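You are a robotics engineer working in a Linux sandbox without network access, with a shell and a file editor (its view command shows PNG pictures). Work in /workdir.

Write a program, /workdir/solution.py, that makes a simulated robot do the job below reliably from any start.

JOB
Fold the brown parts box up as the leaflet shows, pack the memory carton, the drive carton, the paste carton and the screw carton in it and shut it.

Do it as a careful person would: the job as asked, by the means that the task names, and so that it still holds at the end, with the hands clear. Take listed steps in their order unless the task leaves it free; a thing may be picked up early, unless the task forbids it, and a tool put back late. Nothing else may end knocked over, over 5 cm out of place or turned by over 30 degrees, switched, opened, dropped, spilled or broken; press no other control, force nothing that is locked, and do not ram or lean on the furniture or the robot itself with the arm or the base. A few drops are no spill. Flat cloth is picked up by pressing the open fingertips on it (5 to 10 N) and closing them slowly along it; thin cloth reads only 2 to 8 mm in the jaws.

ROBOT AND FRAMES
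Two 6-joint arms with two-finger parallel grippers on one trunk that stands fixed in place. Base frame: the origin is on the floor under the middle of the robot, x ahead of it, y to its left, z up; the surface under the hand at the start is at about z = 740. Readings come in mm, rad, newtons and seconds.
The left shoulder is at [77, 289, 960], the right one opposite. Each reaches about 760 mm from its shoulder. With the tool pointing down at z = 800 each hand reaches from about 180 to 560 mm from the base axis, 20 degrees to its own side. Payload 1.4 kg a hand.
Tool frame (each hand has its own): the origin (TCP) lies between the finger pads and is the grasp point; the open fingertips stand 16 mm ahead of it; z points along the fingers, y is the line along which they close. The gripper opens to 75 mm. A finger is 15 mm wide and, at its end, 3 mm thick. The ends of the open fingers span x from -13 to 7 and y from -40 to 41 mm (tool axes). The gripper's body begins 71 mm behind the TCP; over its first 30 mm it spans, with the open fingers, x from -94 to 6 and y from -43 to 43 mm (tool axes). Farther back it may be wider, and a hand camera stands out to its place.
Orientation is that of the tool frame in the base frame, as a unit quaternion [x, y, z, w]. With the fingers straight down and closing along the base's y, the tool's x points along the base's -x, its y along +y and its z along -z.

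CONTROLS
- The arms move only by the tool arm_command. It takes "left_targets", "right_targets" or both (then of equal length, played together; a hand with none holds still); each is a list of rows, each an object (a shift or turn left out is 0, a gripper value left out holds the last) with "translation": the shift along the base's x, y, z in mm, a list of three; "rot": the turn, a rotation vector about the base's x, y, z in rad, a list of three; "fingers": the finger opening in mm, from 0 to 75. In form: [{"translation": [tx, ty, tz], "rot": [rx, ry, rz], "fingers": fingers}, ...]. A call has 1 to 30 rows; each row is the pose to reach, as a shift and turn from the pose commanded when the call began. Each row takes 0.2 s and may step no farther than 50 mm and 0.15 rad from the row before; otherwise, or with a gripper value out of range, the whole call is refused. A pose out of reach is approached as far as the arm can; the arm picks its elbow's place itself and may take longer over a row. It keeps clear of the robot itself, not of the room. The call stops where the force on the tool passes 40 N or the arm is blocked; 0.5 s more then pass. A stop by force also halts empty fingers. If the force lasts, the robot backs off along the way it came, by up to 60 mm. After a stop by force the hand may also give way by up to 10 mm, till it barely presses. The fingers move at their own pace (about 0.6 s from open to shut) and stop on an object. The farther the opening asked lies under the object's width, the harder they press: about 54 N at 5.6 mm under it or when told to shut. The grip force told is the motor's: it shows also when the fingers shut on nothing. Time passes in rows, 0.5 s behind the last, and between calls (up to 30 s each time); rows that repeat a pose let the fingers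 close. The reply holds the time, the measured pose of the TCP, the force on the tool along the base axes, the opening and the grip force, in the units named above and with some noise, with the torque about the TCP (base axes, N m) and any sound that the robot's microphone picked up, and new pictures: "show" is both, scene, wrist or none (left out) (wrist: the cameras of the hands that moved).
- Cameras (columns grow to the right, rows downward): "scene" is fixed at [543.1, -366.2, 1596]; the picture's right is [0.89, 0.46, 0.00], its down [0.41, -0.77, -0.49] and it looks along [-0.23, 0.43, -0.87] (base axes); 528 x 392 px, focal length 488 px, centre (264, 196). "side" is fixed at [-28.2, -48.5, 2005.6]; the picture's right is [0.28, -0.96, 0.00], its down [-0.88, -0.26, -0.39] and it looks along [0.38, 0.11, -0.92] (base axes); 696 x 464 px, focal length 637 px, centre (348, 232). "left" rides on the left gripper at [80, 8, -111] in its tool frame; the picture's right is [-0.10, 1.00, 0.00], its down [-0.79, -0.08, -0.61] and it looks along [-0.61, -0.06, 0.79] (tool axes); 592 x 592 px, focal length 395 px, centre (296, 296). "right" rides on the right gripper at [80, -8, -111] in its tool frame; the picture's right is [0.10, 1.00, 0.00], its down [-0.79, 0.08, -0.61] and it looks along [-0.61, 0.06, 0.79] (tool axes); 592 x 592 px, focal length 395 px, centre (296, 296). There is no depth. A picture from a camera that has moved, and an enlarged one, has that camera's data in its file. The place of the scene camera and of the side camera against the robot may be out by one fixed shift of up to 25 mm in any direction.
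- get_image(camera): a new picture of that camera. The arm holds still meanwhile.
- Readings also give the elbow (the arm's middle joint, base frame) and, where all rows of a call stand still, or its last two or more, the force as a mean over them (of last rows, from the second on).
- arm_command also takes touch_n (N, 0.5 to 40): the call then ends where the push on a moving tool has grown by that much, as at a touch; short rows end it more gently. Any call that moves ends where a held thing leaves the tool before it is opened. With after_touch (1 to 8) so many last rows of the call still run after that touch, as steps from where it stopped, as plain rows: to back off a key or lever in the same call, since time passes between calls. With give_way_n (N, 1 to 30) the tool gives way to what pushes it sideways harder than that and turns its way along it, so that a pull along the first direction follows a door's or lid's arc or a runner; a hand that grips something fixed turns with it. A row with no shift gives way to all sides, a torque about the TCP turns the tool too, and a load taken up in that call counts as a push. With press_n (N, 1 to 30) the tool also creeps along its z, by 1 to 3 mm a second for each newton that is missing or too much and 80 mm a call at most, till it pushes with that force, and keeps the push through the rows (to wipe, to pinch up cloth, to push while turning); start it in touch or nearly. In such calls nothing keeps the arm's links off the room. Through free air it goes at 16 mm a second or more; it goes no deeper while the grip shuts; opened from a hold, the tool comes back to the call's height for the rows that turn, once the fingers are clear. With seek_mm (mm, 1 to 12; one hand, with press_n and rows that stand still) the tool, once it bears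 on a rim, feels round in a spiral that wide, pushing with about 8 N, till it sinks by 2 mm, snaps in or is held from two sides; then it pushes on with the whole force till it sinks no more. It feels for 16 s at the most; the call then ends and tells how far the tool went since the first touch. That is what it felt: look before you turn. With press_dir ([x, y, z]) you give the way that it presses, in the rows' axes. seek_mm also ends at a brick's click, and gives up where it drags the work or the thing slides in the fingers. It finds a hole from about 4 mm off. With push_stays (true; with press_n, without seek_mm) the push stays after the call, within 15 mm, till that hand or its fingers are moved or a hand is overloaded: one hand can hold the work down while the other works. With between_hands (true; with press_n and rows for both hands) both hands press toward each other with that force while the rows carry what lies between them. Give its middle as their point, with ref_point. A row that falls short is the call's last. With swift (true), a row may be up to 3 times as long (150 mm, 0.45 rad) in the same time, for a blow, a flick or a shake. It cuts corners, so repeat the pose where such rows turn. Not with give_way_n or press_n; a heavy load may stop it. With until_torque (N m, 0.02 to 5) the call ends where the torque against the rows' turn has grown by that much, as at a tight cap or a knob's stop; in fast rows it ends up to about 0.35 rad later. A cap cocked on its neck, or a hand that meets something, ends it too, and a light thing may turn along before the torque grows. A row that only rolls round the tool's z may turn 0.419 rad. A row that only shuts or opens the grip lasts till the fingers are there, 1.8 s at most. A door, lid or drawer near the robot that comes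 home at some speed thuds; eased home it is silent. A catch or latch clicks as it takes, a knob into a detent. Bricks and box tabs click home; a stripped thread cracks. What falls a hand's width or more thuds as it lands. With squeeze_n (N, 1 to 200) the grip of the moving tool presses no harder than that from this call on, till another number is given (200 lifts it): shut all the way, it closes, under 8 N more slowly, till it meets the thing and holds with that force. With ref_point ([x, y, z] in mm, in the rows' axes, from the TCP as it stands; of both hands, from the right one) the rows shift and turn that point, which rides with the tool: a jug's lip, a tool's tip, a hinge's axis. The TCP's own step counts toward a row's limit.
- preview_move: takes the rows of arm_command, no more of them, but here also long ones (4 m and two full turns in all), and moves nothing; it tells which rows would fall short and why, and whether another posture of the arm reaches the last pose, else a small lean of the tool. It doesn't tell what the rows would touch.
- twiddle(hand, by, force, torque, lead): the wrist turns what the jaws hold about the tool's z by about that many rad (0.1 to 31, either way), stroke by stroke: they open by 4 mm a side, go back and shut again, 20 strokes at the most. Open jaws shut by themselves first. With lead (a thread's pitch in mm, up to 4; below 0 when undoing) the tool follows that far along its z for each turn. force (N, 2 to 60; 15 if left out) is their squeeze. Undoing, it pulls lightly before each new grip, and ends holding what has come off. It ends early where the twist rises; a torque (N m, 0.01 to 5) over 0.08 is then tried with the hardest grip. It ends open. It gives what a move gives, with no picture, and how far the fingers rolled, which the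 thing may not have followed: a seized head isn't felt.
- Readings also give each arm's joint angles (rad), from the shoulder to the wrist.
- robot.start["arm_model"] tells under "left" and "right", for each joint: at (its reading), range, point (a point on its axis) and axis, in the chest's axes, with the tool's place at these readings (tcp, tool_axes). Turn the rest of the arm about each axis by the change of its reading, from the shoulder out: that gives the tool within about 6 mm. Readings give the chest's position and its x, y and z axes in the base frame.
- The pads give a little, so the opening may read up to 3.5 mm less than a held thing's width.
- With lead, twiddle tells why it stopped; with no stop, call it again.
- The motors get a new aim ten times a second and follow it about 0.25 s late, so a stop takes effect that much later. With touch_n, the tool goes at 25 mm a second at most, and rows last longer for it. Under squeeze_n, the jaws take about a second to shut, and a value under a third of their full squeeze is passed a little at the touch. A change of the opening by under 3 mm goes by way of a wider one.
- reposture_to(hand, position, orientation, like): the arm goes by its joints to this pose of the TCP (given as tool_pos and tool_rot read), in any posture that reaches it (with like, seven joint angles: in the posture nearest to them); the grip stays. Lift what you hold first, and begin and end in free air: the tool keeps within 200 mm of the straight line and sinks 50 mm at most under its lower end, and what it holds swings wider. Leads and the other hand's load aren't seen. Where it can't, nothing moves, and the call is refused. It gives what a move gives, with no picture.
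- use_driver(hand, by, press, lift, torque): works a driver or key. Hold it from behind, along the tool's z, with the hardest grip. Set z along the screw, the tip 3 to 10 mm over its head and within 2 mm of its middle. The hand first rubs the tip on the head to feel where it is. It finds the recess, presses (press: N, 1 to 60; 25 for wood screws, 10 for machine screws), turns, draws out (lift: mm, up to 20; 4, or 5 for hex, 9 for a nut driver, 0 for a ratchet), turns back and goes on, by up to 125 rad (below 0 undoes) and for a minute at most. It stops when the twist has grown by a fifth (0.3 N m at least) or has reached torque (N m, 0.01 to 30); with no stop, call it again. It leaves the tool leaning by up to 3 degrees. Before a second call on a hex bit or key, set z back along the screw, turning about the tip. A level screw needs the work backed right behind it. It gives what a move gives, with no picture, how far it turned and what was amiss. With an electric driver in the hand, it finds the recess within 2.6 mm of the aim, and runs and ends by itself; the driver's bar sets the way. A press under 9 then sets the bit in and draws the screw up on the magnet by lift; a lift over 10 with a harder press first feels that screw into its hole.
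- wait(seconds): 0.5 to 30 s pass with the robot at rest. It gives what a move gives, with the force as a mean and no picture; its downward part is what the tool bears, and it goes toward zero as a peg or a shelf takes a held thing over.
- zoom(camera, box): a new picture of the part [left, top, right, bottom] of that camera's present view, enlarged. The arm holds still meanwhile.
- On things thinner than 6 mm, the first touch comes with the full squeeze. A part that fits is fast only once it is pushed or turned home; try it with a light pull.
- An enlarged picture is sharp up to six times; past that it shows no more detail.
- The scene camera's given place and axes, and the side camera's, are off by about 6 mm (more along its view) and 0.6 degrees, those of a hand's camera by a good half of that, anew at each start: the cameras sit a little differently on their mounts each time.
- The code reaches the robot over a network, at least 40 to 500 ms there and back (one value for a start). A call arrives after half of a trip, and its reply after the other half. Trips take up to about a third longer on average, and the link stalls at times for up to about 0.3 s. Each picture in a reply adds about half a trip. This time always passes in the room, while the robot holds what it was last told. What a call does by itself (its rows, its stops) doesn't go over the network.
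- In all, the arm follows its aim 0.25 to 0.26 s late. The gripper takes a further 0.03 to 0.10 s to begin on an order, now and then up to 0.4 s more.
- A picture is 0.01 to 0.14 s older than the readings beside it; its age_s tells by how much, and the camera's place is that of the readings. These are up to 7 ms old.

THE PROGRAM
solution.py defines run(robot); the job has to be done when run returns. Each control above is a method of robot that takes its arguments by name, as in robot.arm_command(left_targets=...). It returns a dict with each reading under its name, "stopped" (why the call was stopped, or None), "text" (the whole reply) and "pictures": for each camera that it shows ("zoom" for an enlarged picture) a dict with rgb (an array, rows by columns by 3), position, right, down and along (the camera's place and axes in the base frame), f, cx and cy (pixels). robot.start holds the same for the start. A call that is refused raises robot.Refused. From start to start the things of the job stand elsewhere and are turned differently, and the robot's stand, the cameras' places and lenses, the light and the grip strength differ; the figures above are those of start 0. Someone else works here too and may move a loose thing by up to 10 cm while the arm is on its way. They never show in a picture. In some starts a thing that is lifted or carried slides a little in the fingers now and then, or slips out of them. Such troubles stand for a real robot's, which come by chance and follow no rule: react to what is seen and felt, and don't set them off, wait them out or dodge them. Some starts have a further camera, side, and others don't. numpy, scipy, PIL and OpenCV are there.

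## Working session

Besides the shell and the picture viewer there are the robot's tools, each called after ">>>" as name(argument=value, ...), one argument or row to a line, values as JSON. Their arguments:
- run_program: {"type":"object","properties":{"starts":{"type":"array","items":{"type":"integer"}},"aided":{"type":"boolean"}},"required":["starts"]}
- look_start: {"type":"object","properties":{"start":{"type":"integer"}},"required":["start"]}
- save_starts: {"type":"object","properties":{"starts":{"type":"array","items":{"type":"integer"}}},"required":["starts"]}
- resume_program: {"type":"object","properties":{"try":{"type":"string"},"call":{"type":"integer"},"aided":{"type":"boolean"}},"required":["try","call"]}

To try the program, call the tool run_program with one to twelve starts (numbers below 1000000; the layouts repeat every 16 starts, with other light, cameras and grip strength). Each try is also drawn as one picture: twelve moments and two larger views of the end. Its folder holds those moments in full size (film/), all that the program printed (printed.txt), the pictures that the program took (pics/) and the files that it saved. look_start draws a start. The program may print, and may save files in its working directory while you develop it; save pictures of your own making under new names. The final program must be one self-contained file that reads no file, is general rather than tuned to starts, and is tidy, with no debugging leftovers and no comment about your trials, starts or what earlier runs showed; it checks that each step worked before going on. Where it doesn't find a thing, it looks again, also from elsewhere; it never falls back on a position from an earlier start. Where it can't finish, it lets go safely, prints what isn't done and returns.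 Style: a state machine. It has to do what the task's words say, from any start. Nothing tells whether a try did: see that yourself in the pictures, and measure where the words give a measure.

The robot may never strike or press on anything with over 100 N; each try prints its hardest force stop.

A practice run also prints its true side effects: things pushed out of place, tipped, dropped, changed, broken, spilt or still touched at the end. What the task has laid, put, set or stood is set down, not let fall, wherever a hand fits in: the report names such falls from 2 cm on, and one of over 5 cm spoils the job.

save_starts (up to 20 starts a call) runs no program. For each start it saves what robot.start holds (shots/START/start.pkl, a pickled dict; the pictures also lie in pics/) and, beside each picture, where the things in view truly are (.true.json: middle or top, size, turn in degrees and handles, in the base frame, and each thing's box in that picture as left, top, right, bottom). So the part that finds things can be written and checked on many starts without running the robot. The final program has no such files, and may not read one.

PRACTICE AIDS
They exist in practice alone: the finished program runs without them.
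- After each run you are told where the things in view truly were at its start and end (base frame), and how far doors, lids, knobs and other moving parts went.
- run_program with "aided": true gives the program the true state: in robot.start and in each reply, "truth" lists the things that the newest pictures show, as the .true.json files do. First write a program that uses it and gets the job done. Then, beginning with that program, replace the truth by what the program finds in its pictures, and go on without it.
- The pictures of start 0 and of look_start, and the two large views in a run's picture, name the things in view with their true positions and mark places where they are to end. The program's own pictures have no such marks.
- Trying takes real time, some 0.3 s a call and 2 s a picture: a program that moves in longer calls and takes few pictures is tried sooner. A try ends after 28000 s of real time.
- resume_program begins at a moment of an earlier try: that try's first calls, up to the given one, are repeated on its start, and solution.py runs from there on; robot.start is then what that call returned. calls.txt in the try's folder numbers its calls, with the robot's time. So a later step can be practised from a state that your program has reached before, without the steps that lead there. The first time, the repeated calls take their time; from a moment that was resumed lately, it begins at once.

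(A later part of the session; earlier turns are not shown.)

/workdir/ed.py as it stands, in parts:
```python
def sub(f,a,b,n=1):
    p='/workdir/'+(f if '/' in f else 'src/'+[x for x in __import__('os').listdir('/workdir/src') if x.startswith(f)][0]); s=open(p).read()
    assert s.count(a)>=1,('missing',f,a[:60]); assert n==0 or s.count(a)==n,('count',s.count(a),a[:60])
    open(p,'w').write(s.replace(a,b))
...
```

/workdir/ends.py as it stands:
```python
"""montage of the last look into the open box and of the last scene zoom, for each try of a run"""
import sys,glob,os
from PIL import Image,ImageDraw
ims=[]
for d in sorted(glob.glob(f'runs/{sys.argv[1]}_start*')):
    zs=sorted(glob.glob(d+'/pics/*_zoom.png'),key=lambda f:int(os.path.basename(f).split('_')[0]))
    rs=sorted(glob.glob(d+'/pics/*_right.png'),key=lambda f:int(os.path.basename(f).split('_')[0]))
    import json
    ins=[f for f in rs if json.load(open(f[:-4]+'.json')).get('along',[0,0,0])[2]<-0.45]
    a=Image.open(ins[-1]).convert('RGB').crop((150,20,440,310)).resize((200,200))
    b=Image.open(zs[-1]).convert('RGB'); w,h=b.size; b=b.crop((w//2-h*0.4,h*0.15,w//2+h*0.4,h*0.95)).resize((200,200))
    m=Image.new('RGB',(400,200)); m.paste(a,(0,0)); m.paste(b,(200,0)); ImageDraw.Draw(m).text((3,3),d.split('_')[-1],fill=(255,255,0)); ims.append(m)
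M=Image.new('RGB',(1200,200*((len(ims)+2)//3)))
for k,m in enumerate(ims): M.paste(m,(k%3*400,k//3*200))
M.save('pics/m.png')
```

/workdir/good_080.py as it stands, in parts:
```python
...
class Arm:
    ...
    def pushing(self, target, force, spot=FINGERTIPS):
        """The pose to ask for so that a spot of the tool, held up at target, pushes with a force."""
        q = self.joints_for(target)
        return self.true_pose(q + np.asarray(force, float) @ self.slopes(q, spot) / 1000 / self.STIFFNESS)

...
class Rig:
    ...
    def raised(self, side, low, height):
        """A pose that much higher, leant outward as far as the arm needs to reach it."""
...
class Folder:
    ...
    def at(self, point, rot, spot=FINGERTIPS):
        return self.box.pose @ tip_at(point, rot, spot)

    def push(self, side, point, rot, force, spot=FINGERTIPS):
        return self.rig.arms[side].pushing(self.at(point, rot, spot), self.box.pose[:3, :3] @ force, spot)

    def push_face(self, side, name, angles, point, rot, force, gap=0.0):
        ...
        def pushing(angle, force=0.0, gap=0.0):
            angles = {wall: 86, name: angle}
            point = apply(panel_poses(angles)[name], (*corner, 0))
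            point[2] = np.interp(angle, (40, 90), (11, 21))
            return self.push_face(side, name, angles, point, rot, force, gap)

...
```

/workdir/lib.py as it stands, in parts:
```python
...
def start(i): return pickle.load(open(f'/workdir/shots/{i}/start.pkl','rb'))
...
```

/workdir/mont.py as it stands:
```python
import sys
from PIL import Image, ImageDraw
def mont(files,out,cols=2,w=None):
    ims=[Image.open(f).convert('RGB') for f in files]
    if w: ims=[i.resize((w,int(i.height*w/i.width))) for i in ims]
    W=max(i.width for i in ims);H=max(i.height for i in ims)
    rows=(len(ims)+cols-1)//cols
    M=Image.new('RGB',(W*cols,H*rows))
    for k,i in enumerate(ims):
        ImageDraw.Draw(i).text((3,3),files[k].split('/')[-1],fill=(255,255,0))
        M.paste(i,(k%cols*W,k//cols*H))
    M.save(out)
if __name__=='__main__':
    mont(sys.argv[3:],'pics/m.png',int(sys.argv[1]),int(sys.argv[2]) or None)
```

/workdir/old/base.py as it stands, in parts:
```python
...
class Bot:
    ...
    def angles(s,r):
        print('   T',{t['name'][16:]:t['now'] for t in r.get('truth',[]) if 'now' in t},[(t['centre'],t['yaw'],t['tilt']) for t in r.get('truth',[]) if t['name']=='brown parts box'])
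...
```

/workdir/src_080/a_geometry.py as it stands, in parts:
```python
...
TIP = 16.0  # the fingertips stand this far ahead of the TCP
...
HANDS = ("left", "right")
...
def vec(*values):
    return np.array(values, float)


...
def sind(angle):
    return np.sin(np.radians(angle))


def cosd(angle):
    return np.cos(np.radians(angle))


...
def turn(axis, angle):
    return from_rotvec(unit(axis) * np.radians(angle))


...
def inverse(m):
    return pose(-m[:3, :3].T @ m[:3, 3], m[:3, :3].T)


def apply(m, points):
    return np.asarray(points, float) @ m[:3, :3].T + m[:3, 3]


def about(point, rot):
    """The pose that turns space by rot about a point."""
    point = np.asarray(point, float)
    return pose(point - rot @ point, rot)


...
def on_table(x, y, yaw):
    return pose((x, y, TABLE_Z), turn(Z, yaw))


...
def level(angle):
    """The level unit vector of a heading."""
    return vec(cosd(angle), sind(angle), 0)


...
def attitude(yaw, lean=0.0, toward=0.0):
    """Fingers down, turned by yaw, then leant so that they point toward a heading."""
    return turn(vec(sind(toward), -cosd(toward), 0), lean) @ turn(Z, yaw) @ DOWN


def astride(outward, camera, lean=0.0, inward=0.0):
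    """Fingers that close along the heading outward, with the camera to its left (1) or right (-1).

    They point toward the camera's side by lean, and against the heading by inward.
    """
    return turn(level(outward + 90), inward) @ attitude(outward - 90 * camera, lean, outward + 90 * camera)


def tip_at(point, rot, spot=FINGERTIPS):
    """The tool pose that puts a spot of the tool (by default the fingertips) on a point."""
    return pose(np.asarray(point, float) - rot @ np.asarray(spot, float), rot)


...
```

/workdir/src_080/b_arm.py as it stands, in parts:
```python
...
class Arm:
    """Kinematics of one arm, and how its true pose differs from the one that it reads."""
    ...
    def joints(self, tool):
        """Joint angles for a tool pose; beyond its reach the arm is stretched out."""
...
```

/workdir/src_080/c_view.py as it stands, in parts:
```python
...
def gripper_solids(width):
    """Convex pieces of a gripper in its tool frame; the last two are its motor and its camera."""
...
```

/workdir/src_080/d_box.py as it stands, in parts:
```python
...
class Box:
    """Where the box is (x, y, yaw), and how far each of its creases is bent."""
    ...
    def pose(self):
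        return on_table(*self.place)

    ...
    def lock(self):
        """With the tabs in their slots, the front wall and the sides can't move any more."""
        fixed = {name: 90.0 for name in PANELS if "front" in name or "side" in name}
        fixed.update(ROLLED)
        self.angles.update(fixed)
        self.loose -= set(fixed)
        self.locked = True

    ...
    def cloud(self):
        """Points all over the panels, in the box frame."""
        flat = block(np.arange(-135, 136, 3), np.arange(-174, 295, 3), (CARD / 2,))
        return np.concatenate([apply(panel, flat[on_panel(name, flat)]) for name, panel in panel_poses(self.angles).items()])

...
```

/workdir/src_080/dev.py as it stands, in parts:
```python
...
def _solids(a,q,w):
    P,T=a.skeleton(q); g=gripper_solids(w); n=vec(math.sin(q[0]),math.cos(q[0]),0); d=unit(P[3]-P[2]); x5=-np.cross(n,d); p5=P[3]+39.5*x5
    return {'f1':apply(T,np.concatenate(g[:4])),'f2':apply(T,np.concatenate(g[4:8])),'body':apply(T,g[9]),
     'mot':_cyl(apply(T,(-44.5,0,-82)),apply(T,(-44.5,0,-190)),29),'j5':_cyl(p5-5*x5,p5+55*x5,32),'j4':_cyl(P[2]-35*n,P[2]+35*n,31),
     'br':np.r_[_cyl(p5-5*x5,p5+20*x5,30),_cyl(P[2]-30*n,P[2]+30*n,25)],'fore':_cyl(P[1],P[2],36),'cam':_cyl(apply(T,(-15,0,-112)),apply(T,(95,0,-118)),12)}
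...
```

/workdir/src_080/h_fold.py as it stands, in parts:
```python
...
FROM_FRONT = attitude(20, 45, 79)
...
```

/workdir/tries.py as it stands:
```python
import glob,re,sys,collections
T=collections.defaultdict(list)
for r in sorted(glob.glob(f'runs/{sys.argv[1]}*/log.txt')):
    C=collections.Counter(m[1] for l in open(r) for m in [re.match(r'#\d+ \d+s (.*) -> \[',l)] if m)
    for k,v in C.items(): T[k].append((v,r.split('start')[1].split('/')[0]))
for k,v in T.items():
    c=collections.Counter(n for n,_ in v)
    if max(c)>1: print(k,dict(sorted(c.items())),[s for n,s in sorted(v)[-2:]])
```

View /workdir/pics/m.png

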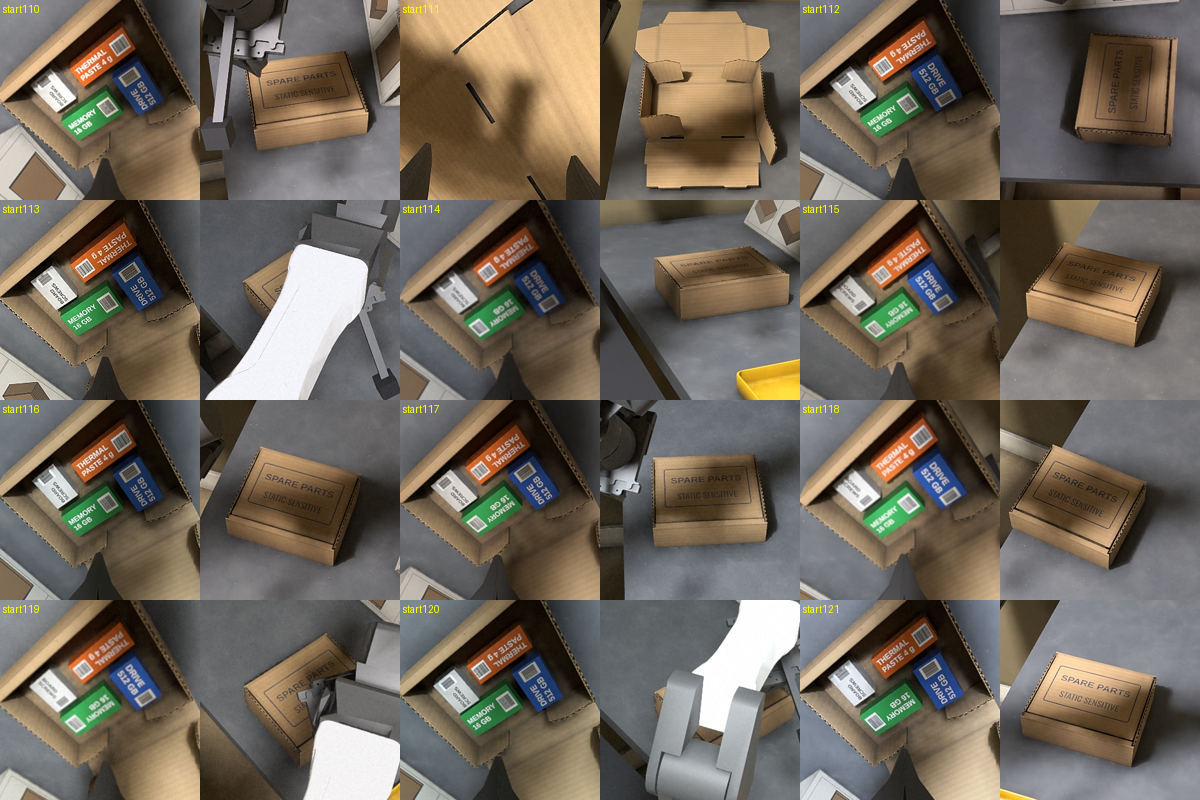

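```bash
cd /workdir; ls pics | head -50; ls runs | head -8; cat src/d_*.py | sed -n 1,150p
```

```text
m.png
m060.png
m062.png
o.png
scenes.png
002_start0
003_start0
004_start4
005_start4
006_start14
006_start2
007_start4
008_start4
# ---------------------------------------------------------------- the box

CARD = 3.0  # thickness of the board


def mirrored(half):
    return half + [(-u, v) for u, v in reversed(half)]


def die_cut():
    """The panels as name: (parent, point on the crease, axis that folds it up, outline).

    The box frame has its origin under the middle of the floor, x toward the right side and
    y toward the lid.
    """
    panels = {
        "floor": (None, None, None, mirrored([(86.7, -71.5), (86.7, 71.5)])),
        "front wall": ("floor", (0, -71.5), -X, mirrored([(86.2, -120.5), (86.2, -71.5)])),
        "wall top": ("front wall", (0, -120.5), -X, mirrored([(82.5, -127.5), (82.5, -120.5)])),
        "inner wall": ("wall top", (0, -127.5), -X, mirrored(
            [(29, -172.7), (31, -175.8), (63, -175.8), (65, -172.7), (80.5, -172.7), (82.5, -127.5)])),
        "back wall": ("floor", (0, 71.5), X, mirrored([(86.4, 71.5), (86.4, 121)])),
        "lid": ("back wall", (0, 121), X, mirrored([(81.5, 121), (81.5, 253)])),
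        "lid flap": ("lid", (0, 253), X, mirrored([(76.5, 253), (65.5, 294)])),
    }
    for side, s in (("left", -1), ("right", 1)):
        ear = [(89.5, 68), (134, 68), (134, 104.5), (123.5, 125), (89.5, 125)]
        wing = [(81.5, 128), (92, 131), (101, 138.5), (113, 153), (122.5, 173), (122.5, 231), (81.5, 246)]
        for name, parent, crease, axis, outline in (
                ("side", "floor", (86.7, 0), -s * Y, [(86.7, -68), (135.5, -68), (135.5, 68), (86.7, 68)]),
                ("front ear", side + " side", (0, -68), -X, [(u, -v) for u, v in reversed(ear)]),
                ("back ear", side + " side", (0, 68), X, ear),
                ("lid wing", "lid", (81.5, 0), -s * Y, wing)):
            panels[f"{side} {name}"] = (parent, (s * crease[0], crease[1]), axis,
                                        [(s * u, v) for u, v in outline[::s]])
    return panels


PANELS = die_cut()
ROLLED = {"front wall": 90.0, "wall top": 81.0, "inner wall": 98.0}
SHUT = {"back wall": 88.0, "lid": 92.0, "lid flap": 87.0}
SLOTS = [[(a, -62), (b, -62), (b, -66.5), (a, -66.5)] for a, b in ((29, 65.5), (-65.5, -29))]


def borne_by(name):
    """A panel and all those that hang on it."""
    return [name] + [other for child, panel in PANELS.items() if panel[0] == name for other in borne_by(child)]


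def cut_edges(spacing=4.0):
    """Points along the blank's cut edges: place, outward normal and panel of each."""
    points, normals, owners = [], [], []
    for name, (_, _, _, outline) in PANELS.items():
        creases = [(vec(*at), axis[:2]) for other, (parent, at, axis, _) in PANELS.items()
                   if parent and name in (other, parent)]
        for ring in [outline] + (SLOTS if name == "floor" else []):
            for a, b in zip(np.array(ring, float), np.roll(np.array(ring, float), -1, 0)):
                length, along = np.linalg.norm(b - a), unit(b - a)
                out = vec(along[1], -along[0])
                if length < 8 or any(abs(out @ axis) + abs((a - at) @ out) < 0.01 for at, axis in creases):
                    continue
                for distance in np.linspace(3, length - 3, max(2, int(length / spacing))):
                    points.append((*(a + distance * along), 0))
                    normals.append((*out, 0))
                    owners.append(name)
    return np.array(points), np.array(normals), np.array(owners)


EDGE_POINTS, EDGE_NORMALS, EDGE_OWNERS = cut_edges()


def panel_poses(angles):
    """For each panel, the pose that takes its points on the flat blank into the box frame."""
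    poses = {"floor": np.eye(4)}
    for name, (parent, crease, axis, _) in PANELS.items():
        if parent:
            fold = from_rotvec(axis * np.radians(angles.get(name, 0.0)))
            poses[name] = poses[parent] @ about((*crease, CARD / 2), fold)
    return poses


def panel_map():
    """A picture of the flat blank, at two cells to the mm, that holds each panel's number."""
    picture = np.full((1024, 600), -1, np.int8)
    for number, (_, _, _, outline) in enumerate(PANELS.values()):
        cv2.fillPoly(picture, [np.round(2 * np.array(outline) + (300, 400)).astype(np.int32)], number)
    return picture


PANEL_MAP = panel_map()


def panel_at(points):
    """The numbers of the panels under points of the flat blank, or -1."""
    return PANEL_MAP[np.clip(2 * points[..., 1] + 400.5, 0, 1023).astype(int),
                     np.clip(2 * points[..., 0] + 300.5, 0, 599).astype(int)]


def on_panel(name, points):
    return panel_at(points) == list(PANELS).index(name)


class Box:
    """Where the box is (x, y, yaw), and how far each of its creases is bent."""

    def __init__(self):
        self.place = None
        self.bench = None  # where it has to be for the present work
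        self.angles = {name: 0.0 for name in PANELS if name != "floor"}
        self.loose = set()  # the panels that may have moved since they lay flat
        self.locked = False

    @property
    def pose(self):
        return on_table(*self.place)

    @property
    def curl(self):
        """How far the inner wall is turned against the front wall."""
        return self.angles["wall top"] + self.angles["inner wall"]

    @property
    def gape(self):
        """How far the lid is from lying level on the box."""
        return 180 - self.angles["back wall"] - self.angles["lid"]

    def lock(self):
        """With the tabs in their slots, the front wall and the sides can't move any more."""
        fixed = {name: 90.0 for name in PANELS if "front" in name or "side" in name}
        fixed.update(ROLLED)
        self.angles.update(fixed)
        self.loose -= set(fixed)
        self.locked = True

    def corners(self):
        """For each panel, the corners of its outline in the box frame."""
        return {name: apply(panel, [(u, v, CARD / 2) for u, v in PANELS[name][3]])
                for name, panel in panel_poses(self.angles).items()}

    def cloud(self):
        """Points all over the panels, in the box frame."""
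        flat = block(np.arange(-135, 136, 3), np.arange(-174, 295, 3), (CARD / 2,))
        return np.concatenate([apply(panel, flat[on_panel(name, flat)]) for name, panel in panel_poses(self.angles).items()])

    def has(self, place):
        """Whether a place on the table is on the box's floor."""
        return bool(on_panel("floor", apply(inverse(self.pose), (*place[:2], TABLE_Z))))

    def is_at_bench(self, slack=1.0):
        return bool((np.abs(self.place - self.bench) < slack * vec(6, 9, 3)).all())
```

```bash
cd /workdir && cat lib.py go.sh build.sh src/dev.py exp/aid.py
```

```text
import glob,pickle
for _f_ in sorted(glob.glob('/workdir/src/[a-z]_*.py'))+['/workdir/src/dev.py']: exec(compile(open(_f_).read().replace("open('log.txt','w')","__import__('sys').stdout"),_f_,'exec'))
def start(i): return pickle.load(open(f'/workdir/shots/{i}/start.pkl','rb'))
__all__=[k for k in globals() if not k.startswith('__')]
def job_at(run,n):
    globals()['STATE']=base64.b64encode(open(glob.glob(f'/workdir/runs/{run.replace("_","_start")}/state_{n}.pkl')[0],'rb').read())
    return load_state(type('S',(),dict(Refused=Exception))())
__all__.append('job_at')
#!/bin/bash
# [STOP=goal] [PEEK=goal] go.sh [runPrefix stateN]
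cd /workdir; (echo "STOP='$STOP'; PEEK='$PEEK'"; cat exp/aid.py) > exp/x.py; ./build.sh exp/x.py ${1:+$(ls runs/$1*/state_$2.pkl)}
#!/bin/bash
# build.sh experiment.py [state.pkl]
cd /workdir
cat src/[a-z]_*.py src/dev.py > solution.py
if [ -n "$2" ]; then echo "STATE='$(base64 -w0 $2)'" >> solution.py; else echo "STATE=None" >> solution.py; fi
cat $1 >> solution.py
python3 -m py_compile solution.py
# ---- development helpers
import pickle, base64, traceback, time
from scipy.optimize import nnls
np.set_printoptions(precision=1, suppress=True, linewidth=200)
LOG=open('log.txt','w')
def log(*a): print(*a,file=LOG,flush=True)
SHORT={'left side':'LS','right side':'RS','left front ear':'LF','right front ear':'RF','left back ear':'LB','right back ear':'RB','front wall':'FW','wall top':'WT','inner wall':'IW','back wall':'BW','lid':'LID','lid flap':'FL','left lid wing':'LW','right lid wing':'RW'}
def _cyl(a,b,r):
    z=unit(b-a);x=unit(np.cross(z,[.3,.5,.8]));y=np.cross(z,x);t=np.arange(10)*36
    c=r*(cosd(t)[:,None]*x+sind(t)[:,None]*y); return np.r_[a+c,b+c]
def _solids(a,q,w):
    P,T=a.skeleton(q); g=gripper_solids(w); n=vec(math.sin(q[0]),math.cos(q[0]),0); d=unit(P[3]-P[2]); x5=-np.cross(n,d); p5=P[3]+39.5*x5
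    return {'f1':apply(T,np.concatenate(g[:4])),'f2':apply(T,np.concatenate(g[4:8])),'body':apply(T,g[9]),
     'mot':_cyl(apply(T,(-44.5,0,-82)),apply(T,(-44.5,0,-190)),29),'j5':_cyl(p5-5*x5,p5+55*x5,32),'j4':_cyl(P[2]-35*n,P[2]+35*n,31),
     'br':np.r_[_cyl(p5-5*x5,p5+20*x5,30),_cyl(P[2]-30*n,P[2]+30*n,25)],'fore':_cyl(P[1],P[2],36),'cam':_cyl(apply(T,(-15,0,-112)),apply(T,(95,0,-118)),12)}
def _dist(A,B):
    M=np.r_[np.c_[A.T,-B.T],[np.r_[np.ones(len(A)),np.zeros(len(B))]*1e4],[np.r_[np.zeros(len(A)),np.ones(len(B))]*1e4]]; c=A.mean(0); M[:3,:len(A)]-=c[:,None]; M[:3,len(A):]+=c[:,None]
    return nnls(M,vec(0,0,0,1e4,1e4))[1]
def _gap(SA,SB):
    c=sorted((np.linalg.norm(A[:,None]-B[None],axis=2).min()-(100 if 'fore' in (a,b) else 0),a,b) for a,A in SA.items() for b,B in SB.items())[:24]
    return min((round(_dist(SA[a],SB[b])),a,b) for _,a,b in c)
def _felt(a,cmd,rd):
    q=a.joints(rd); w=1/vec(1,1.2,1,.1,.1,.05)
    return np.linalg.lstsq(a.slopes(q,FINGERTIPS).T/1000*w[:,None],(a.joints(cmd)-q)*a.STIFFNESS*w*vec(1,1,1,1,1,1),rcond=None)[0]
def _i(v): return '('+','.join(f'{x:.0f}' for x in v)+')'
def _f(v): return '('+','.join(f'{x:.1f}' for x in v)+')'
class Spy:
    def __init__(s,robot): s.r=robot; s.start=robot.start; s.Refused=robot.Refused; s.n=0; s.clock=0; s.truth={}; s.rig=None; s.box=None; s.quiet=False; s.fresh=set()
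    def __getattr__(s,name):
        def call(**kw):
            r=getattr(s.r,name)(**kw); s.n+=1; s.last=r; s.clock=r.get('clock',s.clock)
            if name=='arm_command':
                for h in HANDS:
                    if h+'_targets' in kw and s.rig and not s.quiet:
                        a=s.rig.arms[h]; w=kw[h+'_targets'][-1]; c=pose(a.commanded[:3,3]+w['translation'],from_rotvec(w['rot'])@a.commanded[:3,:3])
                        rd=pose(r[h+'_tool_pos'],Rotation.from_quat(r[h+'_tool_rot']).as_matrix())
                        t=apply(a.true_pose(a.joints(rd)),(0,0,TIP))
                        if s.box: t=apply(inverse(s.box()),t)
                        log(f" #{s.n} {r['clock']:.0f}s {h[0]} tip{_f(t)} lag{_i(rd[:3,3]-c[:3,3])} F{_i(r[h+'_force'])} g{r[h+'_grip_width']}/{r[h+'_grip_force']:.0f} dz{a.true_pose(a.joints(rd))[2,1]*r[h+'_grip_width']:.1f}")
                for l in r['text'].split('\n'):
                    if not l.startswith(('clock','left_','right_','chest','left joints','right joints','hardest','stops so')): log(f'   !#{s.n}',l[:170])
            if r.get('pictures') and r.get('truth'):
                for t in r['truth']: s.truth[t['name'].replace('brown parts box ','')]=t; s.fresh.add(t['name'].replace('brown parts box ',''))
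                now={t['name'][16:]:t['now'] for t in r['truth'] if 'now' in t}
                if not s.quiet: log(f' #{s.n} T',*[f"{v}={now[k]:.0f}" for k,v in SHORT.items() if abs(now.get(k,0))>1.5],*[_i(t['centre']+[t['yaw'],t['tilt']]) for t in r['truth'] if t['name']=='brown parts box'])
            return r
        return call
    def peek(s,cam,c,P,size):
        d=np.asarray(P,float)-c['position']; z=d@c['along']
        x=c['cx']+c['f']*(d@c['right'])/z; y=c['cy']+c['f']*(d@c['down'])/z; w=size*c['f']/z/2; hh=w*c['cy']/c['cx']
        r=s.zoom(camera=cam,box=[max(0,int(x-w)),max(0,int(y-hh)),int(min(2*c['cx'],x+w)),int(min(2*c['cy'],y+hh))])
        cv2.imwrite(f'p{s.n:03d}.jpg',r['pictures']['zoom']['rgb'][...,::-1]); return r
def save_state(job,spy):
    import zlib
    seen={}
    def plain(o):
        if o is spy: return ('spy',)
        if type(o).__name__ in globals() and hasattr(o,'__dict__'):
            if id(o) in seen: return ('ref',id(o))
            seen[id(o)]=1; return ('obj',type(o).__name__,id(o),{k:None if k in('fit','mishaps') else plain(v) for k,v in o.__dict__.items() if not callable(v)})
        return {k:plain(v) for k,v in o.items()} if isinstance(o,dict) else [plain(v) for v in o] if isinstance(o,list) else o
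    open(f'state_{spy.n}.pkl','wb').write(zlib.compress(pickle.dumps((plain(job),spy.n,spy.truth))))
def load_state(spy):
    import zlib
    made={}
    def build(o):
        if isinstance(o,tuple) and o and isinstance(o[0],str):
            if o[0]=='spy': return spy
            if o[0]=='ref': return made[o[1]]
            if o[0]=='obj':
                x=made[o[2]]=object.__new__(globals()[o[1]]); x.__dict__.update({k:build(v) for k,v in o[3].items()}); return x
        return {k:build(v) for k,v in o.items()} if isinstance(o,dict) else [build(v) for v in o] if isinstance(o,list) else o
    d,spy.n,spy.truth=pickle.loads(zlib.decompress(base64.b64decode(STATE))); job=build(d); spy.rig=job.rig; job.mishaps=Trouble,spy.Refused
    return job
def keep(spy,tag,views,**more):
    D=[dict(jpg=cv2.imencode('.jpg',v.rgb,[1,96,cv2.IMWRITE_JPEG_SAMPLING_FACTOR,cv2.IMWRITE_JPEG_SAMPLING_FACTOR_444])[1],clear=cv2.imencode('.png',v.clear)[1],pose=v.pose,f=v.f,centre=v.centre,side=v.side) for v in views]
    pickle.dump(dict(views=D,truth=dict(spy.truth),fresh=set(spy.fresh),**more),open(f'd_{spy.n:04d}_{tag}.pkl','wb'))
def true_box(spy):
    t=spy.truth; b=t['brown parts box']
    a=[np.array(x['axis']) for k,x in t.items() if k in spy.fresh and k in('front wall','back wall','lid','wall top','lid flap','inner wall')]
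    return vec(*b['centre'][:2],heading(a[0]*np.sign(a[0][0])) if a else b['yaw']),{k:t[k]['now'] for k in SHORT if k in t}
def show(ang): return ' '.join(f'{v}={ang[k]:.0f}' for k,v in SHORT.items() if abs(ang.get(k,0))>2)
def run(robot):
    cv2.setNumThreads(1)
    spy=Spy(robot); spy.quiet=True; aided='truth' in robot.start
    if STATE: j=load_state(spy)
    else: j=Job(spy); spy.rig=j.rig; j.off=np.zeros(3)
    spy.box=lambda:j.box.pose
    real_look=Eyes.look
    def look(e,worked=()):
        for h in HANDS[::-1]: e.retire(h)
        spy.fresh=set(); spy.quiet=True; before=(e.box.place.copy(),dict(e.box.angles))
        if aided and worked: e.rig.scene_view(apply(e.box.pose,(70,100 if j.current>15 else 30,0)),230)
        t0=time.process_time(); real_look(e,worked); more=''; p=ang=None
        if aided:
            p,ang=true_box(spy)
            if j.current in(0,3): j.off=turn(Z,-p[2])@(e.box.place-p); log('off',j.off,*[a.errors for a in e.rig.arms.values()],*[six_of(f) for f in e.fixes.values()])
            p=p+turn(Z,p[2])@j.off; d=e.box.place-p
            more=' '.join([f"{SHORT[k]}~{v:.0f}" for k,v in ang.items() if k in spy.fresh and abs(e.box.angles[k]-v)>(2 if k in worked else 4.5)]+['@~'+_i(d)]*int(abs(d).max()>2.5))
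        keep(spy,'box',e.fit.views,before=before,place=p,angles=ang,goal=j.goal,worked=worked,edge=j.table.edge,found=(e.box.place.copy(),dict(e.box.angles)))
        log(f"#{spy.n} {spy.clock:.0f}s",j.goal,'->',e.box.place,show(e.box.angles),f'q{e.fit.quality:.2f} t{time.process_time()-t0:.0f}',more)
    Eyes.look=look
    real_find=Carton.find
    def find(c,views,centre,reach):
        r=real_find(c,views,centre,reach); t=spy.truth.get(c.name)
        if len(views)==1 or c is j.cartons[-1]: keep(spy,'carton' if len(views)==1 else 'table',views,name=c.name,centre=centre,reach=reach,place=j.box.place.copy(),angles=dict(j.box.angles))
        log(f' c#{spy.n}',c.name[:5],_i(c.place) if r else None,_i(c.size) if c.size[2]>21 else '',*(['true',_i(t['centre']+[t['yaw'],t['tilt']])] if t else [])); return r
    Carton.find=find
    for k in('transfer','drag'):
        def f(P,c,g,goal,k=k,real=getattr(Packer,k)):
            t=P.resting(goal)@g.pose; log(f" c#{spy.n} {k} {c.name[:5]} to {_i(goal)} y{heading(-t[:3,0]):.0f} l{np.degrees(np.arccos(-t[2,2])):.0f}"); real(P,c,g,goal)
        setattr(Packer,k,f)
    real_feel=Packer.feel
    def feel(P,*a): r=real_feel(P,*a); log(f' c felt {r:.1f}'); return r
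    Packer.feel=feel
    mv=Rig.move
    def peek(h):
        if PEEK and PEEK in j.goal: cam='side' if 'side' in j.cams else 'scene'; spy.peek(cam,j.cams[cam],.7*apply(j.rig.arms[h].actual,FINGERTIPS)+.3*j.box.pose[:3,3],200)
    def move(r,ways,step=35.,**k):
        mv(r,ways,step,**k); spy.h=list(ways)[-1]
        if step<20 and __import__('sys')._getframe(1).f_code.co_name not in('holding','lift','slide'): peek(spy.h)
    Rig.move=move
    if not STATE: j.cams={k:{a:b for a,b in v.items() if a!='rgb'} for k,v in robot.start['pictures'].items()}
    att=Job.attempt
    def attempt(s,state):
        if STOP and STOP in state.goal: raise StopIteration
        s.goal=state.goal; spy.quiet=s.current in(0,3); r=att(s,state); save_state(s,spy)
        if s.current==0: log(' c edge',s.table.edge,'bench',s.box.bench)
        return r
    Job.attempt=attempt
    globals()['print']=lambda *a,**k: __import__('builtins').print(*a,file=LOG,flush=True)
    try:
        if STATE: j.eyes.look()
        j.run()
    except StopIteration: pass
    except Exception: log(traceback.format_exc())
    log('mem',__import__('resource').getrusage(0).ru_maxrss//1000,'cpu',time.process_time())
```

```bash
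cd /workdir && ls runs/002_start0/pics runs/003_start0/pics | head -40; ls runs | tr '\n' ' '; df -h /workdir | tail -1; python3 -c "
from lib import *
s=start(4); print(np.degrees(s['arm_model']['left']['range']))"
```

```text
runs/002_start0/pics:
000_left.json
000_left.png
000_right.json
000_right.png
000_scene.json
000_scene.png
000_side.json
000_side.png
001_left.json
001_left.png
001_right.json
001_right.png
001_scene.json
001_scene.png

runs/003_start0/pics:
000_left.json
000_left.png
000_right.json
000_right.png
000_scene.json
000_scene.png
000_side.json
000_side.png
001_left.json
001_left.png
001_right.json
001_right.png
001_scene.json
001_scene.png
002_side.json
002_side.png
003_zoom.json
003_zoom.png
004_zoom.json
004_zoom.png
005_zoom.json
005_zoom.png
006_zoom.json
002_start0 003_start0 004_start4 005_start4 006_start14 006_start2 007_start4 008_start4 009_start4 010_start4 011_start4 012_start4 013_start4 014_start4 015_start4 016_start4 017_start4 018_start4 019_start4 020_start4 021_start4 022_start3 023_start12 023_start3 023_start4 024_start3 024_start4 025_start3 026_start3 027_start3 028_start3 029_start3 030_start3 031_start3 032_start3 033_start3 034_start3 035_start3 036_start3 037_start3 038_start3 039_start3 040_start3 041_start3 042_start3 043_start4 044_start4 045_start3 046_start3 047_start3 048_start3 049_start3 050_start3 051_start3 052_start3 053_start3 054_start3 055_start3 056_start3 057_start3 058_start3 059_start3 060_start3 061_start3 062_start3 063_start3 064_start3 065_start3 067_start0 067_start2 067_start3 067_start4 068_start0 068_start3 069_start0 069_start14 069_start19 069_start2 069_start3 069_start4 070_start0 070_start14 070_start19 070_start2 070_start3 070_start4 071_start14 071_start18 071_start19 071_start2 071_start3 071_start30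 072_start33 072_start35 072_start37 072_start38 072_start39 072_start41 072_start42 072_start46 073_start49 073_start51 073_start54 073_start55 073_start57 073_start58 073_start62 074_start64 074_start65 074_start66 074_start67 074_start70 074_start73 074_start78 075_start84 075_start85 075_start87 075_start88 075_start90 075_start91 075_start92 075_start93 075_start95 076_start90 077_start85 078_start100 078_start101 078_start102 078_start103 078_start104 078_start105 078_start106 078_start109 078_start96 078_start97 078_start98 078_start99 079_start102 080_start110 080_start111 080_start112 080_start113 080_start114 080_start115 080_start116 080_start117 080_start118 080_start119 080_start120 080_start121 /dev/vda        252G  8.0G   74G  10% /
[[-148.  173.]
 [ -88.  118.]
 [   0.    0.]
 [   2.  175.]
 [ -88.   88.]
 [   2.  178.]
 [-118.  118.]]
```

```bash
cd /workdir && ls runs/003_start0/pics/*zoom.png | wc -l; python3 mont.py 4 300 $(ls runs/003_start0/pics/*zoom.png | head -12)
```

```text
6
```

View /workdir/pics/m.png

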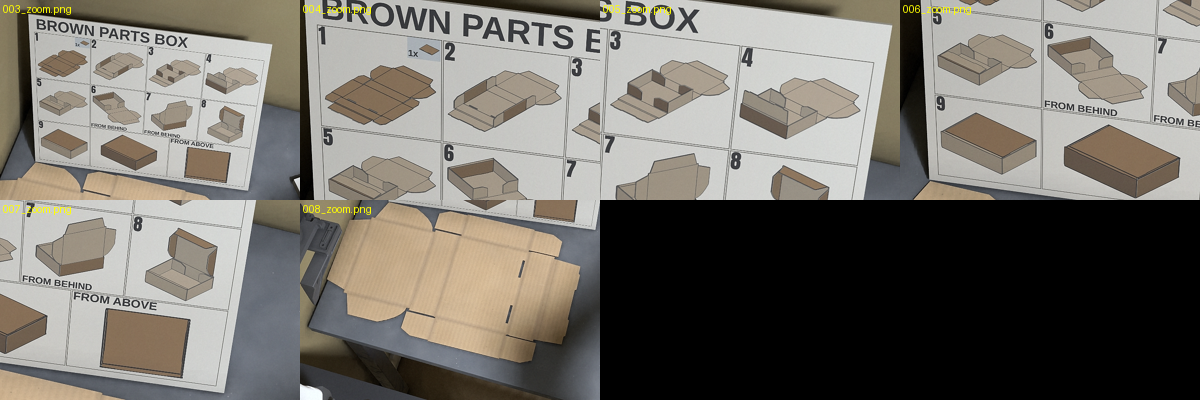

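```bash
cd /workdir
python3 - <<'E'
from ed import *
sub('h_','''        return self.rig.arms[side].pushing(self.at(point, rot, spot), self.box.pose[:3, :3] @ force, spot)
''','''        tool = self.rig.raised(side, self.at(point, rot, spot), 0)
        return self.rig.arms[side].pushing(tool, self.box.pose[:3, :3] @ force, spot)
''')
E
sed -n 150,165p src/d_box.py; python3 tries.py '07[48]' | tail -30; cat srch.py | head -50; cat src/e_fit.py
```

```text
        return bool((np.abs(self.place - self.bench) < slack * vec(6, 9, 3)).all())

    def clearance(self, side):
        """The height at which a hand passes over the box. The right one stays in front of the lid."""
        return max(75.0, *(corners[:, 2].max() + 24 for name, corners in self.corners().items()
                           if side == "left" or "lid" not in name))


def match_blank(view, centre, reach, yaws, cell=4.0):
    """Where the flat blank's outline fits a picture best: (score, x, y, yaw)."""
    half = int(330 / cell)
    span = np.arange(-half - int(reach / cell), half + int(reach / cell) + 1) * cell
    brown, seen = view.from_above(view.brown, centre[0] + span, centre[1] + span, TABLE_Z + CARD)
    brown = cv2.GaussianBlur(np.clip(brown, -0.1, 0.3), (0, 0), 1.5)
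    seen = cv2.erode(seen.astype(np.uint8), np.ones((5, 5), np.uint8))
    slope = np.dstack([cv2.Sobel(brown, cv2.CV_32F, 1, 0), cv2.Sobel(brown, cv2.CV_32F, 0, 1)])
lay the blank straight {1: 5, 2: 8, 3: 6} ['78', '97']
loosen the wall top {1: 18, 2: 1} ['99', '65']
loosen the right side {1: 17, 2: 2} ['102', '64']
raise the right side {1: 18, 6: 1} ['99', '101']
bring the lid into reach {1: 17, 2: 1} ['99', '105']
loosen the left lid wing {1: 17, 2: 1} ['99', '78']
loosen the lid flap {1: 17, 2: 1} ['99', '67']
raise the back wall {2: 18} ['98', '99']
pack the memory carton {1: 16, 2: 2} ['65', '97']
pack the drive carton {1: 13, 2: 4, 4: 1} ['99', '73']
pack the paste carton {1: 12, 2: 5, 3: 1} ['99', '73']
pack the screw carton {1: 14, 2: 1, 3: 2, 14: 1} ['106', '102']
shut the lid {1: 16, 2: 1} ['99', '98']
clear room for folding {1: 9, 3: 3, 4: 1, 7: 1} ['103', '106']
from lib import *
import itertools,sys
st=start(4); A={h:Arm(h,st) for h in HANDS}
def across(out,cam,along,inward=0):
    # closing axis along 'out'; cam=+1: camera to the left of out ; along: lean so tips point toward camera side (+)
    o=vec(cosd(out),sind(out),0); l=np.cross(Z,o)*cam
    return turn(np.cross(Z,o),inward)@attitude(heading(-l),along,heading(l))
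def foldq(arm,B,c,out,w,R,top=170):
    o=vec(cosd(out),sind(out),0); Q=[];room=9
    spot=(0,np.sign((R@Y)@o)*(w+2)/2,TIP)
    for a in (0,45,90,130,top):
        r=w-10*min(1,a/90); t=-o*sind(a)+Z*cosd(a); F=4*t if a>50 else -5*o
        T=B@tip_at(c+r*(o*cosd(a)+Z*sind(a)),R,spot); P=arm.pushing(T,B[:3,:3]@F,spot)
        room=min(room,arm.room(T),arm.room(P)); Q.append(_solids(arm,arm.joints(P),50))
    return room,Q
def holdq(arm,B,p,R,f=22):
    T=B@tip_at(p,R); P=arm.pushing(T,(0,0,-f)); S=_solids(arm,arm.joints(T),0)
    low=min(v[:,2].min() for k,v in S.items() if k not in('f1','f2'))-740
    return min(arm.room(T),arm.room(P)),[S,_solids(arm,arm.joints(P),0)],low
def gap(Q1,Q2): return min(_gap(a,b) for a in Q1 for b in Q2)
if __name__=='__main__':
  for yaw in (-10,0,10):
    Bs=[on_table(x,150,yaw) for x in (370,435)]
    for name,c,out in (('LS',vec(-86.7,30,0),180),('RS',vec(86.7,30,0),0)):
        print(yaw,name,[(cam,al,[round(foldq(A['left'],B,c,out,49,across(out,cam,al,3))[0],2) for B in Bs]) for cam in(-1,1) for al in(-30,-15,0,15,30) if min(foldq(A['left'],B,c,out,49,across(out,cam,al,3))[0] for B in Bs)>0].__repr__().replace('np.float64',''))
    for name,c,out in (('IW',vec(0,-127,0),-90),('FW',vec(0,-45,20),-90)):
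        print(yaw,name,[(cam,al,[round(foldq(A['right'],B,c,out,49,across(out,cam,al,3),130)[0],2) for B in Bs]) for cam in(-1,1) for al in(-45,-30,-15,0,15,30) if min(foldq(A['right'],B,c,out,49,across(out,cam,al,3),130)[0] for B in Bs)>0].__repr__().replace('np.float64',''))
    print('hold',[(le,to,[round(float(holdq(A['right'],B,(0,-40,3),attitude(to,le,to))[0]),2) for B in Bs]) for le in (20,30,40) for to in (50,80)])
# ---------------------------------------------------------------- the box in pictures

def rims(spacing=7.0):
    """Points round every panel: (place, direction, outward normal, face normal), and the panel's number."""
    frames, owners = [], []
    for number, (_, _, _, outline) in enumerate(PANELS.values()):
        for a, b in zip(np.array(outline, float), np.roll(np.array(outline, float), -1, 0)):
            count, along = round(np.linalg.norm(b - a) / spacing), unit(b - a)
            for share in (np.arange(count) + 0.5) / max(count, 1):
                frames.append([(*(a + share * (b - a)), CARD / 2, 1), (*along, 0, 0),
                               (along[1], -along[0], 0, 0), (0, 0, 1, 0)])
                owners.append(number)
    return np.array(frames).transpose(0, 2, 1), np.array(owners)


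RIMS, RIM_OWNERS = rims()


def dot(a, b):
    return np.einsum("...i,...i->...", a, b)


def contours(panels, eye, left_out):
    """The edges of the folded box that show from a point, all in the box frame: points on them,
    points just beside them, and whether no other card lies behind them."""
    points, along, outward, face = (panels[RIM_OWNERS, :3] @ RIMS).transpose(2, 0, 1)
    aside = unit(np.cross(along, points - eye))
    aside *= np.sign(dot(aside, outward))[:, None]
    points = points + face * np.sign(dot(aside, face))[:, None] * CARD / 2
    beside = points + 2 * aside
    flat = (np.r_[[eye], beside] - panels[:, None, :3, 3]) @ panels[:, :3, :3]
    origin, target = flat[:, :1], flat[:, 1:]
    share = origin[..., 2] / (origin[..., 2] - target[..., 2] + 1e-9)
    met = panel_at(origin + share[..., None] * (target - origin)) == np.arange(len(panels))[:, None]
    shown = ~(met & ((share < 1) | (np.abs(target[..., 2]) < 5))).any(0)
    shown &= np.array([name not in left_out for name in PANELS])[RIM_OWNERS]
    return points[shown], beside[shown], ~met.any(0)[shown]


class Edges:
    """How well lines in a picture pass for edges of card, at one degree of blur."""

    def __init__(self, view, blur):
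        self.view, self.blur = view, blur
        layers = []
        for layer, gain in ((np.log(view.smooth.sum(2) + 30), 3.5), (view.brown.clip(-0.15, 0.25), 9.0)):
            layer = cv2.GaussianBlur(layer, (0, 0), blur) * (gain * math.hypot(blur, 1))
            layers += [cv2.Sobel(layer, cv2.CV_32F, 1, 0), cv2.Sobel(layer, cv2.CV_32F, 0, 1)]
        self.slopes = np.dstack(layers)

    def rate(self, points, beside, outer):
        """From -1 to 1 for each world point; 0 where it is out of sight. Outer ones show against the table."""
        view = self.view
        pixels = view.project(points)[0]
        across = unit(view.project(beside)[0] - pixels)
        slopes = view.sample(self.slopes, pixels)
        shade, colour = dot(slopes[..., :2], across), -dot(slopes[..., 2:], across)
        shade = shade ** 2 / (dot(slopes[..., :2], slopes[..., :2]) + 1)
        colour = colour * np.abs(colour) / (dot(slopes[..., 2:], slopes[..., 2:]) + 6)
        inside = view.sample(view.brown, pixels - (2 + self.blur) * across)
        rating = np.where(outer, colour + 0.2 * shade - 0.25, 0.8 * shade - 0.25) - np.interp(inside, (0, 0.1), (0.4, 0))
        return rating * view.sample(view.clear, pixels, cv2.BORDER_CONSTANT)


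def shapes(name, angles):
    """The ways in which the creases of a panel may be bent."""
    ears = [ear for ear in borne_by(name)[1:] if "ear" in ear and angles[ear] < 20]
    if ears:
        return [{name: side, **dict.fromkeys(ears, ear)} for side in range(0, 111, 2) for ear in (0, -8, -14, -22)
                if side > 66 or not ear]
    if name == "front wall":
        return [{name: wall, "wall top": max(0.0, 0.5 * curl - 10), "inner wall": min(curl, 0.5 * curl + 10)}
                for wall in range(0, 91, 3) for curl in range(0, 181, 6) if curl < 40 + 2 * wall]
    if name == "back wall":
        return [{name: wall, "lid": lid} for wall in range(0, 91, 3) for lid in range(-3, 97, 3) if lid < 25 + wall]
    return [{name: angle} for angle in range(-50 if "ear" in name else 0, 131, 2)]


class BoxFit:
    """Fits the box's place and creases to some views. Each view may differ a little about the place."""

    def __init__(self, box, table, views):
        self.box, self.table, self.views = box, table, views
        self.coarse, self.fine = ([Edges(view, blur) for view in views] for blur in (2.5, 0.8))
        self.places = [box.place.copy() for _ in views]
        self.angles = dict(box.angles)
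        self.unknown = set()  # panels that are left out for now

    def outlines(self, angles):
        panels = np.array(list(panel_poses(angles).values()))
        outlines = []
        for view, place in zip(self.views, self.places):
            lying = on_table(*place)
            points, beside, outer = contours(panels, apply(inverse(lying), view.pose[:3, 3]), self.unknown)
            outlines.append((points, beside, outer & self.table.lies_behind(view, apply(lying, points))))
        return outlines

    @staticmethod
    def rate(edges, outline, places):
        """The ratings of an outline's points, for each of some places."""
        poses = np.array([on_table(*place)[:3].T for place in places])
        points, beside = (part @ poses[:, :3] + poses[:, 3:] for part in outline[:2])
        return edges.rate(points, beside, outline[2])

    def shift(self, reach, swing):
        """Try all places within a reach and a turn."""
        span = np.arange(-reach, reach + 1, 5)
        places = np.mean(self.places, 0) + block(span, span, np.arange(-swing, swing + 1, 2))
        outlines = [[part[outline[2]][::2] for part in outline] for outline in self.outlines(self.angles)]
        scores = [sum(self.rate(edges, outline, some).sum(1) for edges, outline in zip(self.coarse, outlines))
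                  for some in np.array_split(places, len(places) // 2000 + 1)]
        self.places = [places[np.concatenate(scores).argmax()]] * len(self.views)

    def settle(self):
        """Let each view find its own best place nearby."""
        middle = np.mean(self.places, 0)
        for index, outline in enumerate(self.outlines(self.angles)):
            for size in (1.6, 1.6, 0.8, 0.4, 0.2):
                places = self.places[index] + size * block((-1, 0, 1), (-1, 0, 1), (-0.4, 0, 0.4))
                strays = (((places - middle) * (1, 1, 3)) ** 2).sum(1)
                self.places[index] = places[(self.rate(self.fine[index], outline, places).sum(1) - strays / 3).argmax()]

    def bend(self, changes, maps):
        """Take the best of some changes of the creases. What doesn't show is taken to be as expected."""
        def score(angles):
            surprise = np.interp([abs(angle - self.box.angles[name]) for name, angle in angles.items()],
                                 (0, 12, 90), (0, 2.4, 7)).sum()
            return sum(self.rate(edges, outline, [place]).sum()
                       for edges, outline, place in zip(maps, self.outlines(angles), self.places)) - surprise

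        self.angles = max(({**self.angles, **change} for change in [{}] + changes), key=score)

    def polish(self, steps):
        self.settle()
        follower = {"front wall": "inner wall", "wall top": "inner wall", "back wall": "lid"}
        for name in filter(self.box.loose.__contains__, PANELS):
            changes = [{name: self.angles[name] + sign * step} for step in steps for sign in (-1, 1)]
            if follower.get(name) in self.box.loose:
                total = self.angles[name] + self.angles[follower[name]]
                changes += [{**change, follower[name]: total - change[name] - (change[name] - self.angles[name]) / 2}
                            for change in changes]
            self.bend([change for change in changes if min(change.values()) > -2 or "ear" in name], self.fine)

    def agreement(self):
        """For each view, the sum of the outline's ratings and how many of its points are in sight."""
        ratings = [self.rate(edges, outline, [place])[0][outline[2]]
                   for edges, outline, place in zip(self.fine, self.outlines(self.angles), self.places)]
        return np.array([(rating.sum(), np.count_nonzero(rating)) for rating in ratings])

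    @property
    def quality(self):
        total, count = self.agreement().sum(0)
        return total / max(count, 40)

    @property
    def place(self):
        return np.average(self.places, 0, self.agreement()[:, 0].clip(1e-3) ** 2)

    def still_holds(self, index, view):
        """Whether a later view from the same camera shows the edges that one of the views showed."""
        outline, place = self.outlines(self.angles)[index], self.places[index]
        before, now = (self.rate(edges, outline, [place])[0] for edges in (self.fine[index], Edges(view, 0.8)))
        telling = (before > 0.3) & (now != 0)
        return telling.sum() < 20 or now[telling].mean() > 0.55 * before[telling].mean()

    def run(self, worked, reach=20, swing=8):
        """Fit afresh after some panels were worked on."""
        self.unknown = {other for name in worked for other in borne_by(name)}
        self.shift(reach, swing)
        self.settle()
        self.unknown = set()
        for name in worked:
            changes = shapes(name, self.angles)
            self.box.loose.update(changes[0])
            self.bend(changes, self.coarse if name.endswith("wall") else self.fine)
        self.polish((2, 4, 6, 9, 12))
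        self.polish((1, 2, 4))
        return self
```

```bash
cd /workdir && cat > hs.py <<'E'
"""search holder poses on the lid that leave room for the tipped body"""
from lib import *
import sys
from scipy.spatial import ConvexHull
st=start(4); A={h:Arm(h,st) for h in HANDS}
b=Box(); b.lock(); b.angles.update({'left back ear':90,'right back ear':90})
C=b.cloud(); C=C[C[:,1]<72]; C=C[(C[:,2]>44)][::2]
def tilted(t): return apply(about((0,71.5,1.5),turn(-X,t)),C)
TS=np.arange(0,62,4); TC=[tilted(t) for t in TS]
def maxtilt(S,B):
    H=[ConvexHull(apply(inverse(B),v)).equations for v in S.values()]
    for t,c in zip(TS,TC):
        if any(((c@h[:,:3].T+h[:,3]).max(1)<2).any() for h in H): return t-4
    return 60
def solids(a,T,w):
    S=_solids(a,a.joints(T),w); g=gripper_solids(w); del S['f1'],S['f2']
    S['f1']=apply(T,np.concatenate(g[:2]+g[4:6])); S['f2']=apply(T,np.concatenate(g[2:4]+g[6:9])); return S
def strokeq(B,c,out,cam,lean,top):
    rot=astride(out,cam,lean,6); o=level(out); spot=(-5*np.sign(lean),np.sign(rot[:,1]@o)*28,TIP); Q=[];room=9
    for a in (0,90,top):
        on=Z*cosd(a)-o*sind(a); T=B@tip_at(vec(*c,1.5)+(41-12*min(1,a/85))*(o*cosd(a)+Z*sind(a)),rot,spot)
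        room=min(room,A['left'].room(T),A['left'].room(pose(70*Z)@T)+.1); Q.append(solids(A['left'],T,56))
    return room,Q
if __name__=='__main__':
  Y0=float(sys.argv[1]); Bs=[on_table(x,Y0,0) for x in (395,440)]; R=[]
  for u,v in product((-50,0,50),(135,165,195,225)):
    for yaw,lean,to in product(range(-60,181,20),(25,32,39,46,53),range(0,101,20)):
        rot=attitude(yaw,lean,to); T=[B@tip_at((u,v,3),rot) for B in Bs]
        if apply(T[0],np.concatenate(gripper_solids(0)[2:4]+gripper_solids(0)[8:]))[:,2].min()<752: continue
        room=min(min(A['right'].room(t),A['right'].room(pose((0,-.3*(v-71),.7*(v-71)))@t)) for t in T)
        if room<.08: continue
        S=[solids(A['right'],t,0) for t in T]; mt=min(maxtilt(s,B) for s,B in zip(S,Bs))
        R.append((mt,u,v,yaw,lean,to,round(room,2),S))
  pickle.dump(R,open(f'/tmp/hs{int(Y0)}.pkl','wb')); print(len(R))
  for u,v in product((-50,0,50),(135,165,195,225)):
    print(u,v,[(int(r[0]),)+r[3:6]+(float(r[6]),) for r in sorted((r for r in R if r[1:3]==(u,v)),key=lambda r:(-r[0],r[4]))[:4]])
  T=Bs[0]@tip_at((10,148,3),FROM_FRONT); print('now',maxtilt(solids(A['right'],T,0),Bs[0]))
E
OMP_NUM_THREADS=1 timeout 550 python3 hs.py 50
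```

```text
1042
-50 135 [(60, 20, 25, 40, 0.39), (60, 40, 25, 40, 0.29), (60, 60, 25, 40, 0.25), (60, 100, 25, 60, 0.48)]
-50 165 [(60, -40, 25, 20, 0.33), (60, -40, 25, 40, 0.36), (60, -20, 25, 40, 0.38), (60, -20, 25, 60, 0.4)]
-50 195 [(60, -40, 25, 40, 0.19), (60, -40, 25, 60, 0.24), (60, 160, 25, 60, 0.28), (60, 160, 25, 80, 0.2)]
-50 225 [(60, -40, 32, 40, 0.22), (60, -40, 32, 60, 0.29), (60, 160, 32, 60, 0.28), (60, 160, 32, 80, 0.22)]
0 135 [(60, -40, 25, 20, 0.31), (60, -20, 25, 40, 0.28), (60, 120, 25, 40, 0.14), (60, 120, 25, 60, 0.25)]
0 165 [(60, -40, 25, 40, 0.08), (60, 160, 25, 40, 0.17), (60, 160, 25, 60, 0.24), (60, 160, 25, 80, 0.14)]
0 195 [(60, -40, 32, 40, 0.18), (60, 160, 32, 40, 0.13), (60, 160, 32, 60, 0.26), (60, 160, 32, 80, 0.18)]
0 225 [(60, -40, 39, 40, 0.19), (60, -40, 39, 60, 0.18), (60, 160, 39, 60, 0.28), (60, 160, 39, 80, 0.17)]
50 135 [(60, 160, 25, 40, 0.14), (60, 120, 32, 40, 0.14), (60, 120, 32, 60, 0.22), (60, -60, 39, 0, 0.13)]
50 165 [(60, 160, 32, 40, 0.15), (60, 160, 32, 60, 0.18), (60, -60, 39, 20, 0.15), (60, -40, 39, 20, 0.23)]
50 195 [(60, 160, 39, 60, 0.21), (60, -60, 46, 20, 0.16), (60, -40, 46, 20, 0.16), (60, -20, 46, 40, 0.31)]
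50 225 [(60, -60, 53, 20, 0.18), (52, -20, 53, 40, 0.26), (52, 140, 53, 60, 0.36), (44, 160, 53, 80, 0.3)]
now -4
```

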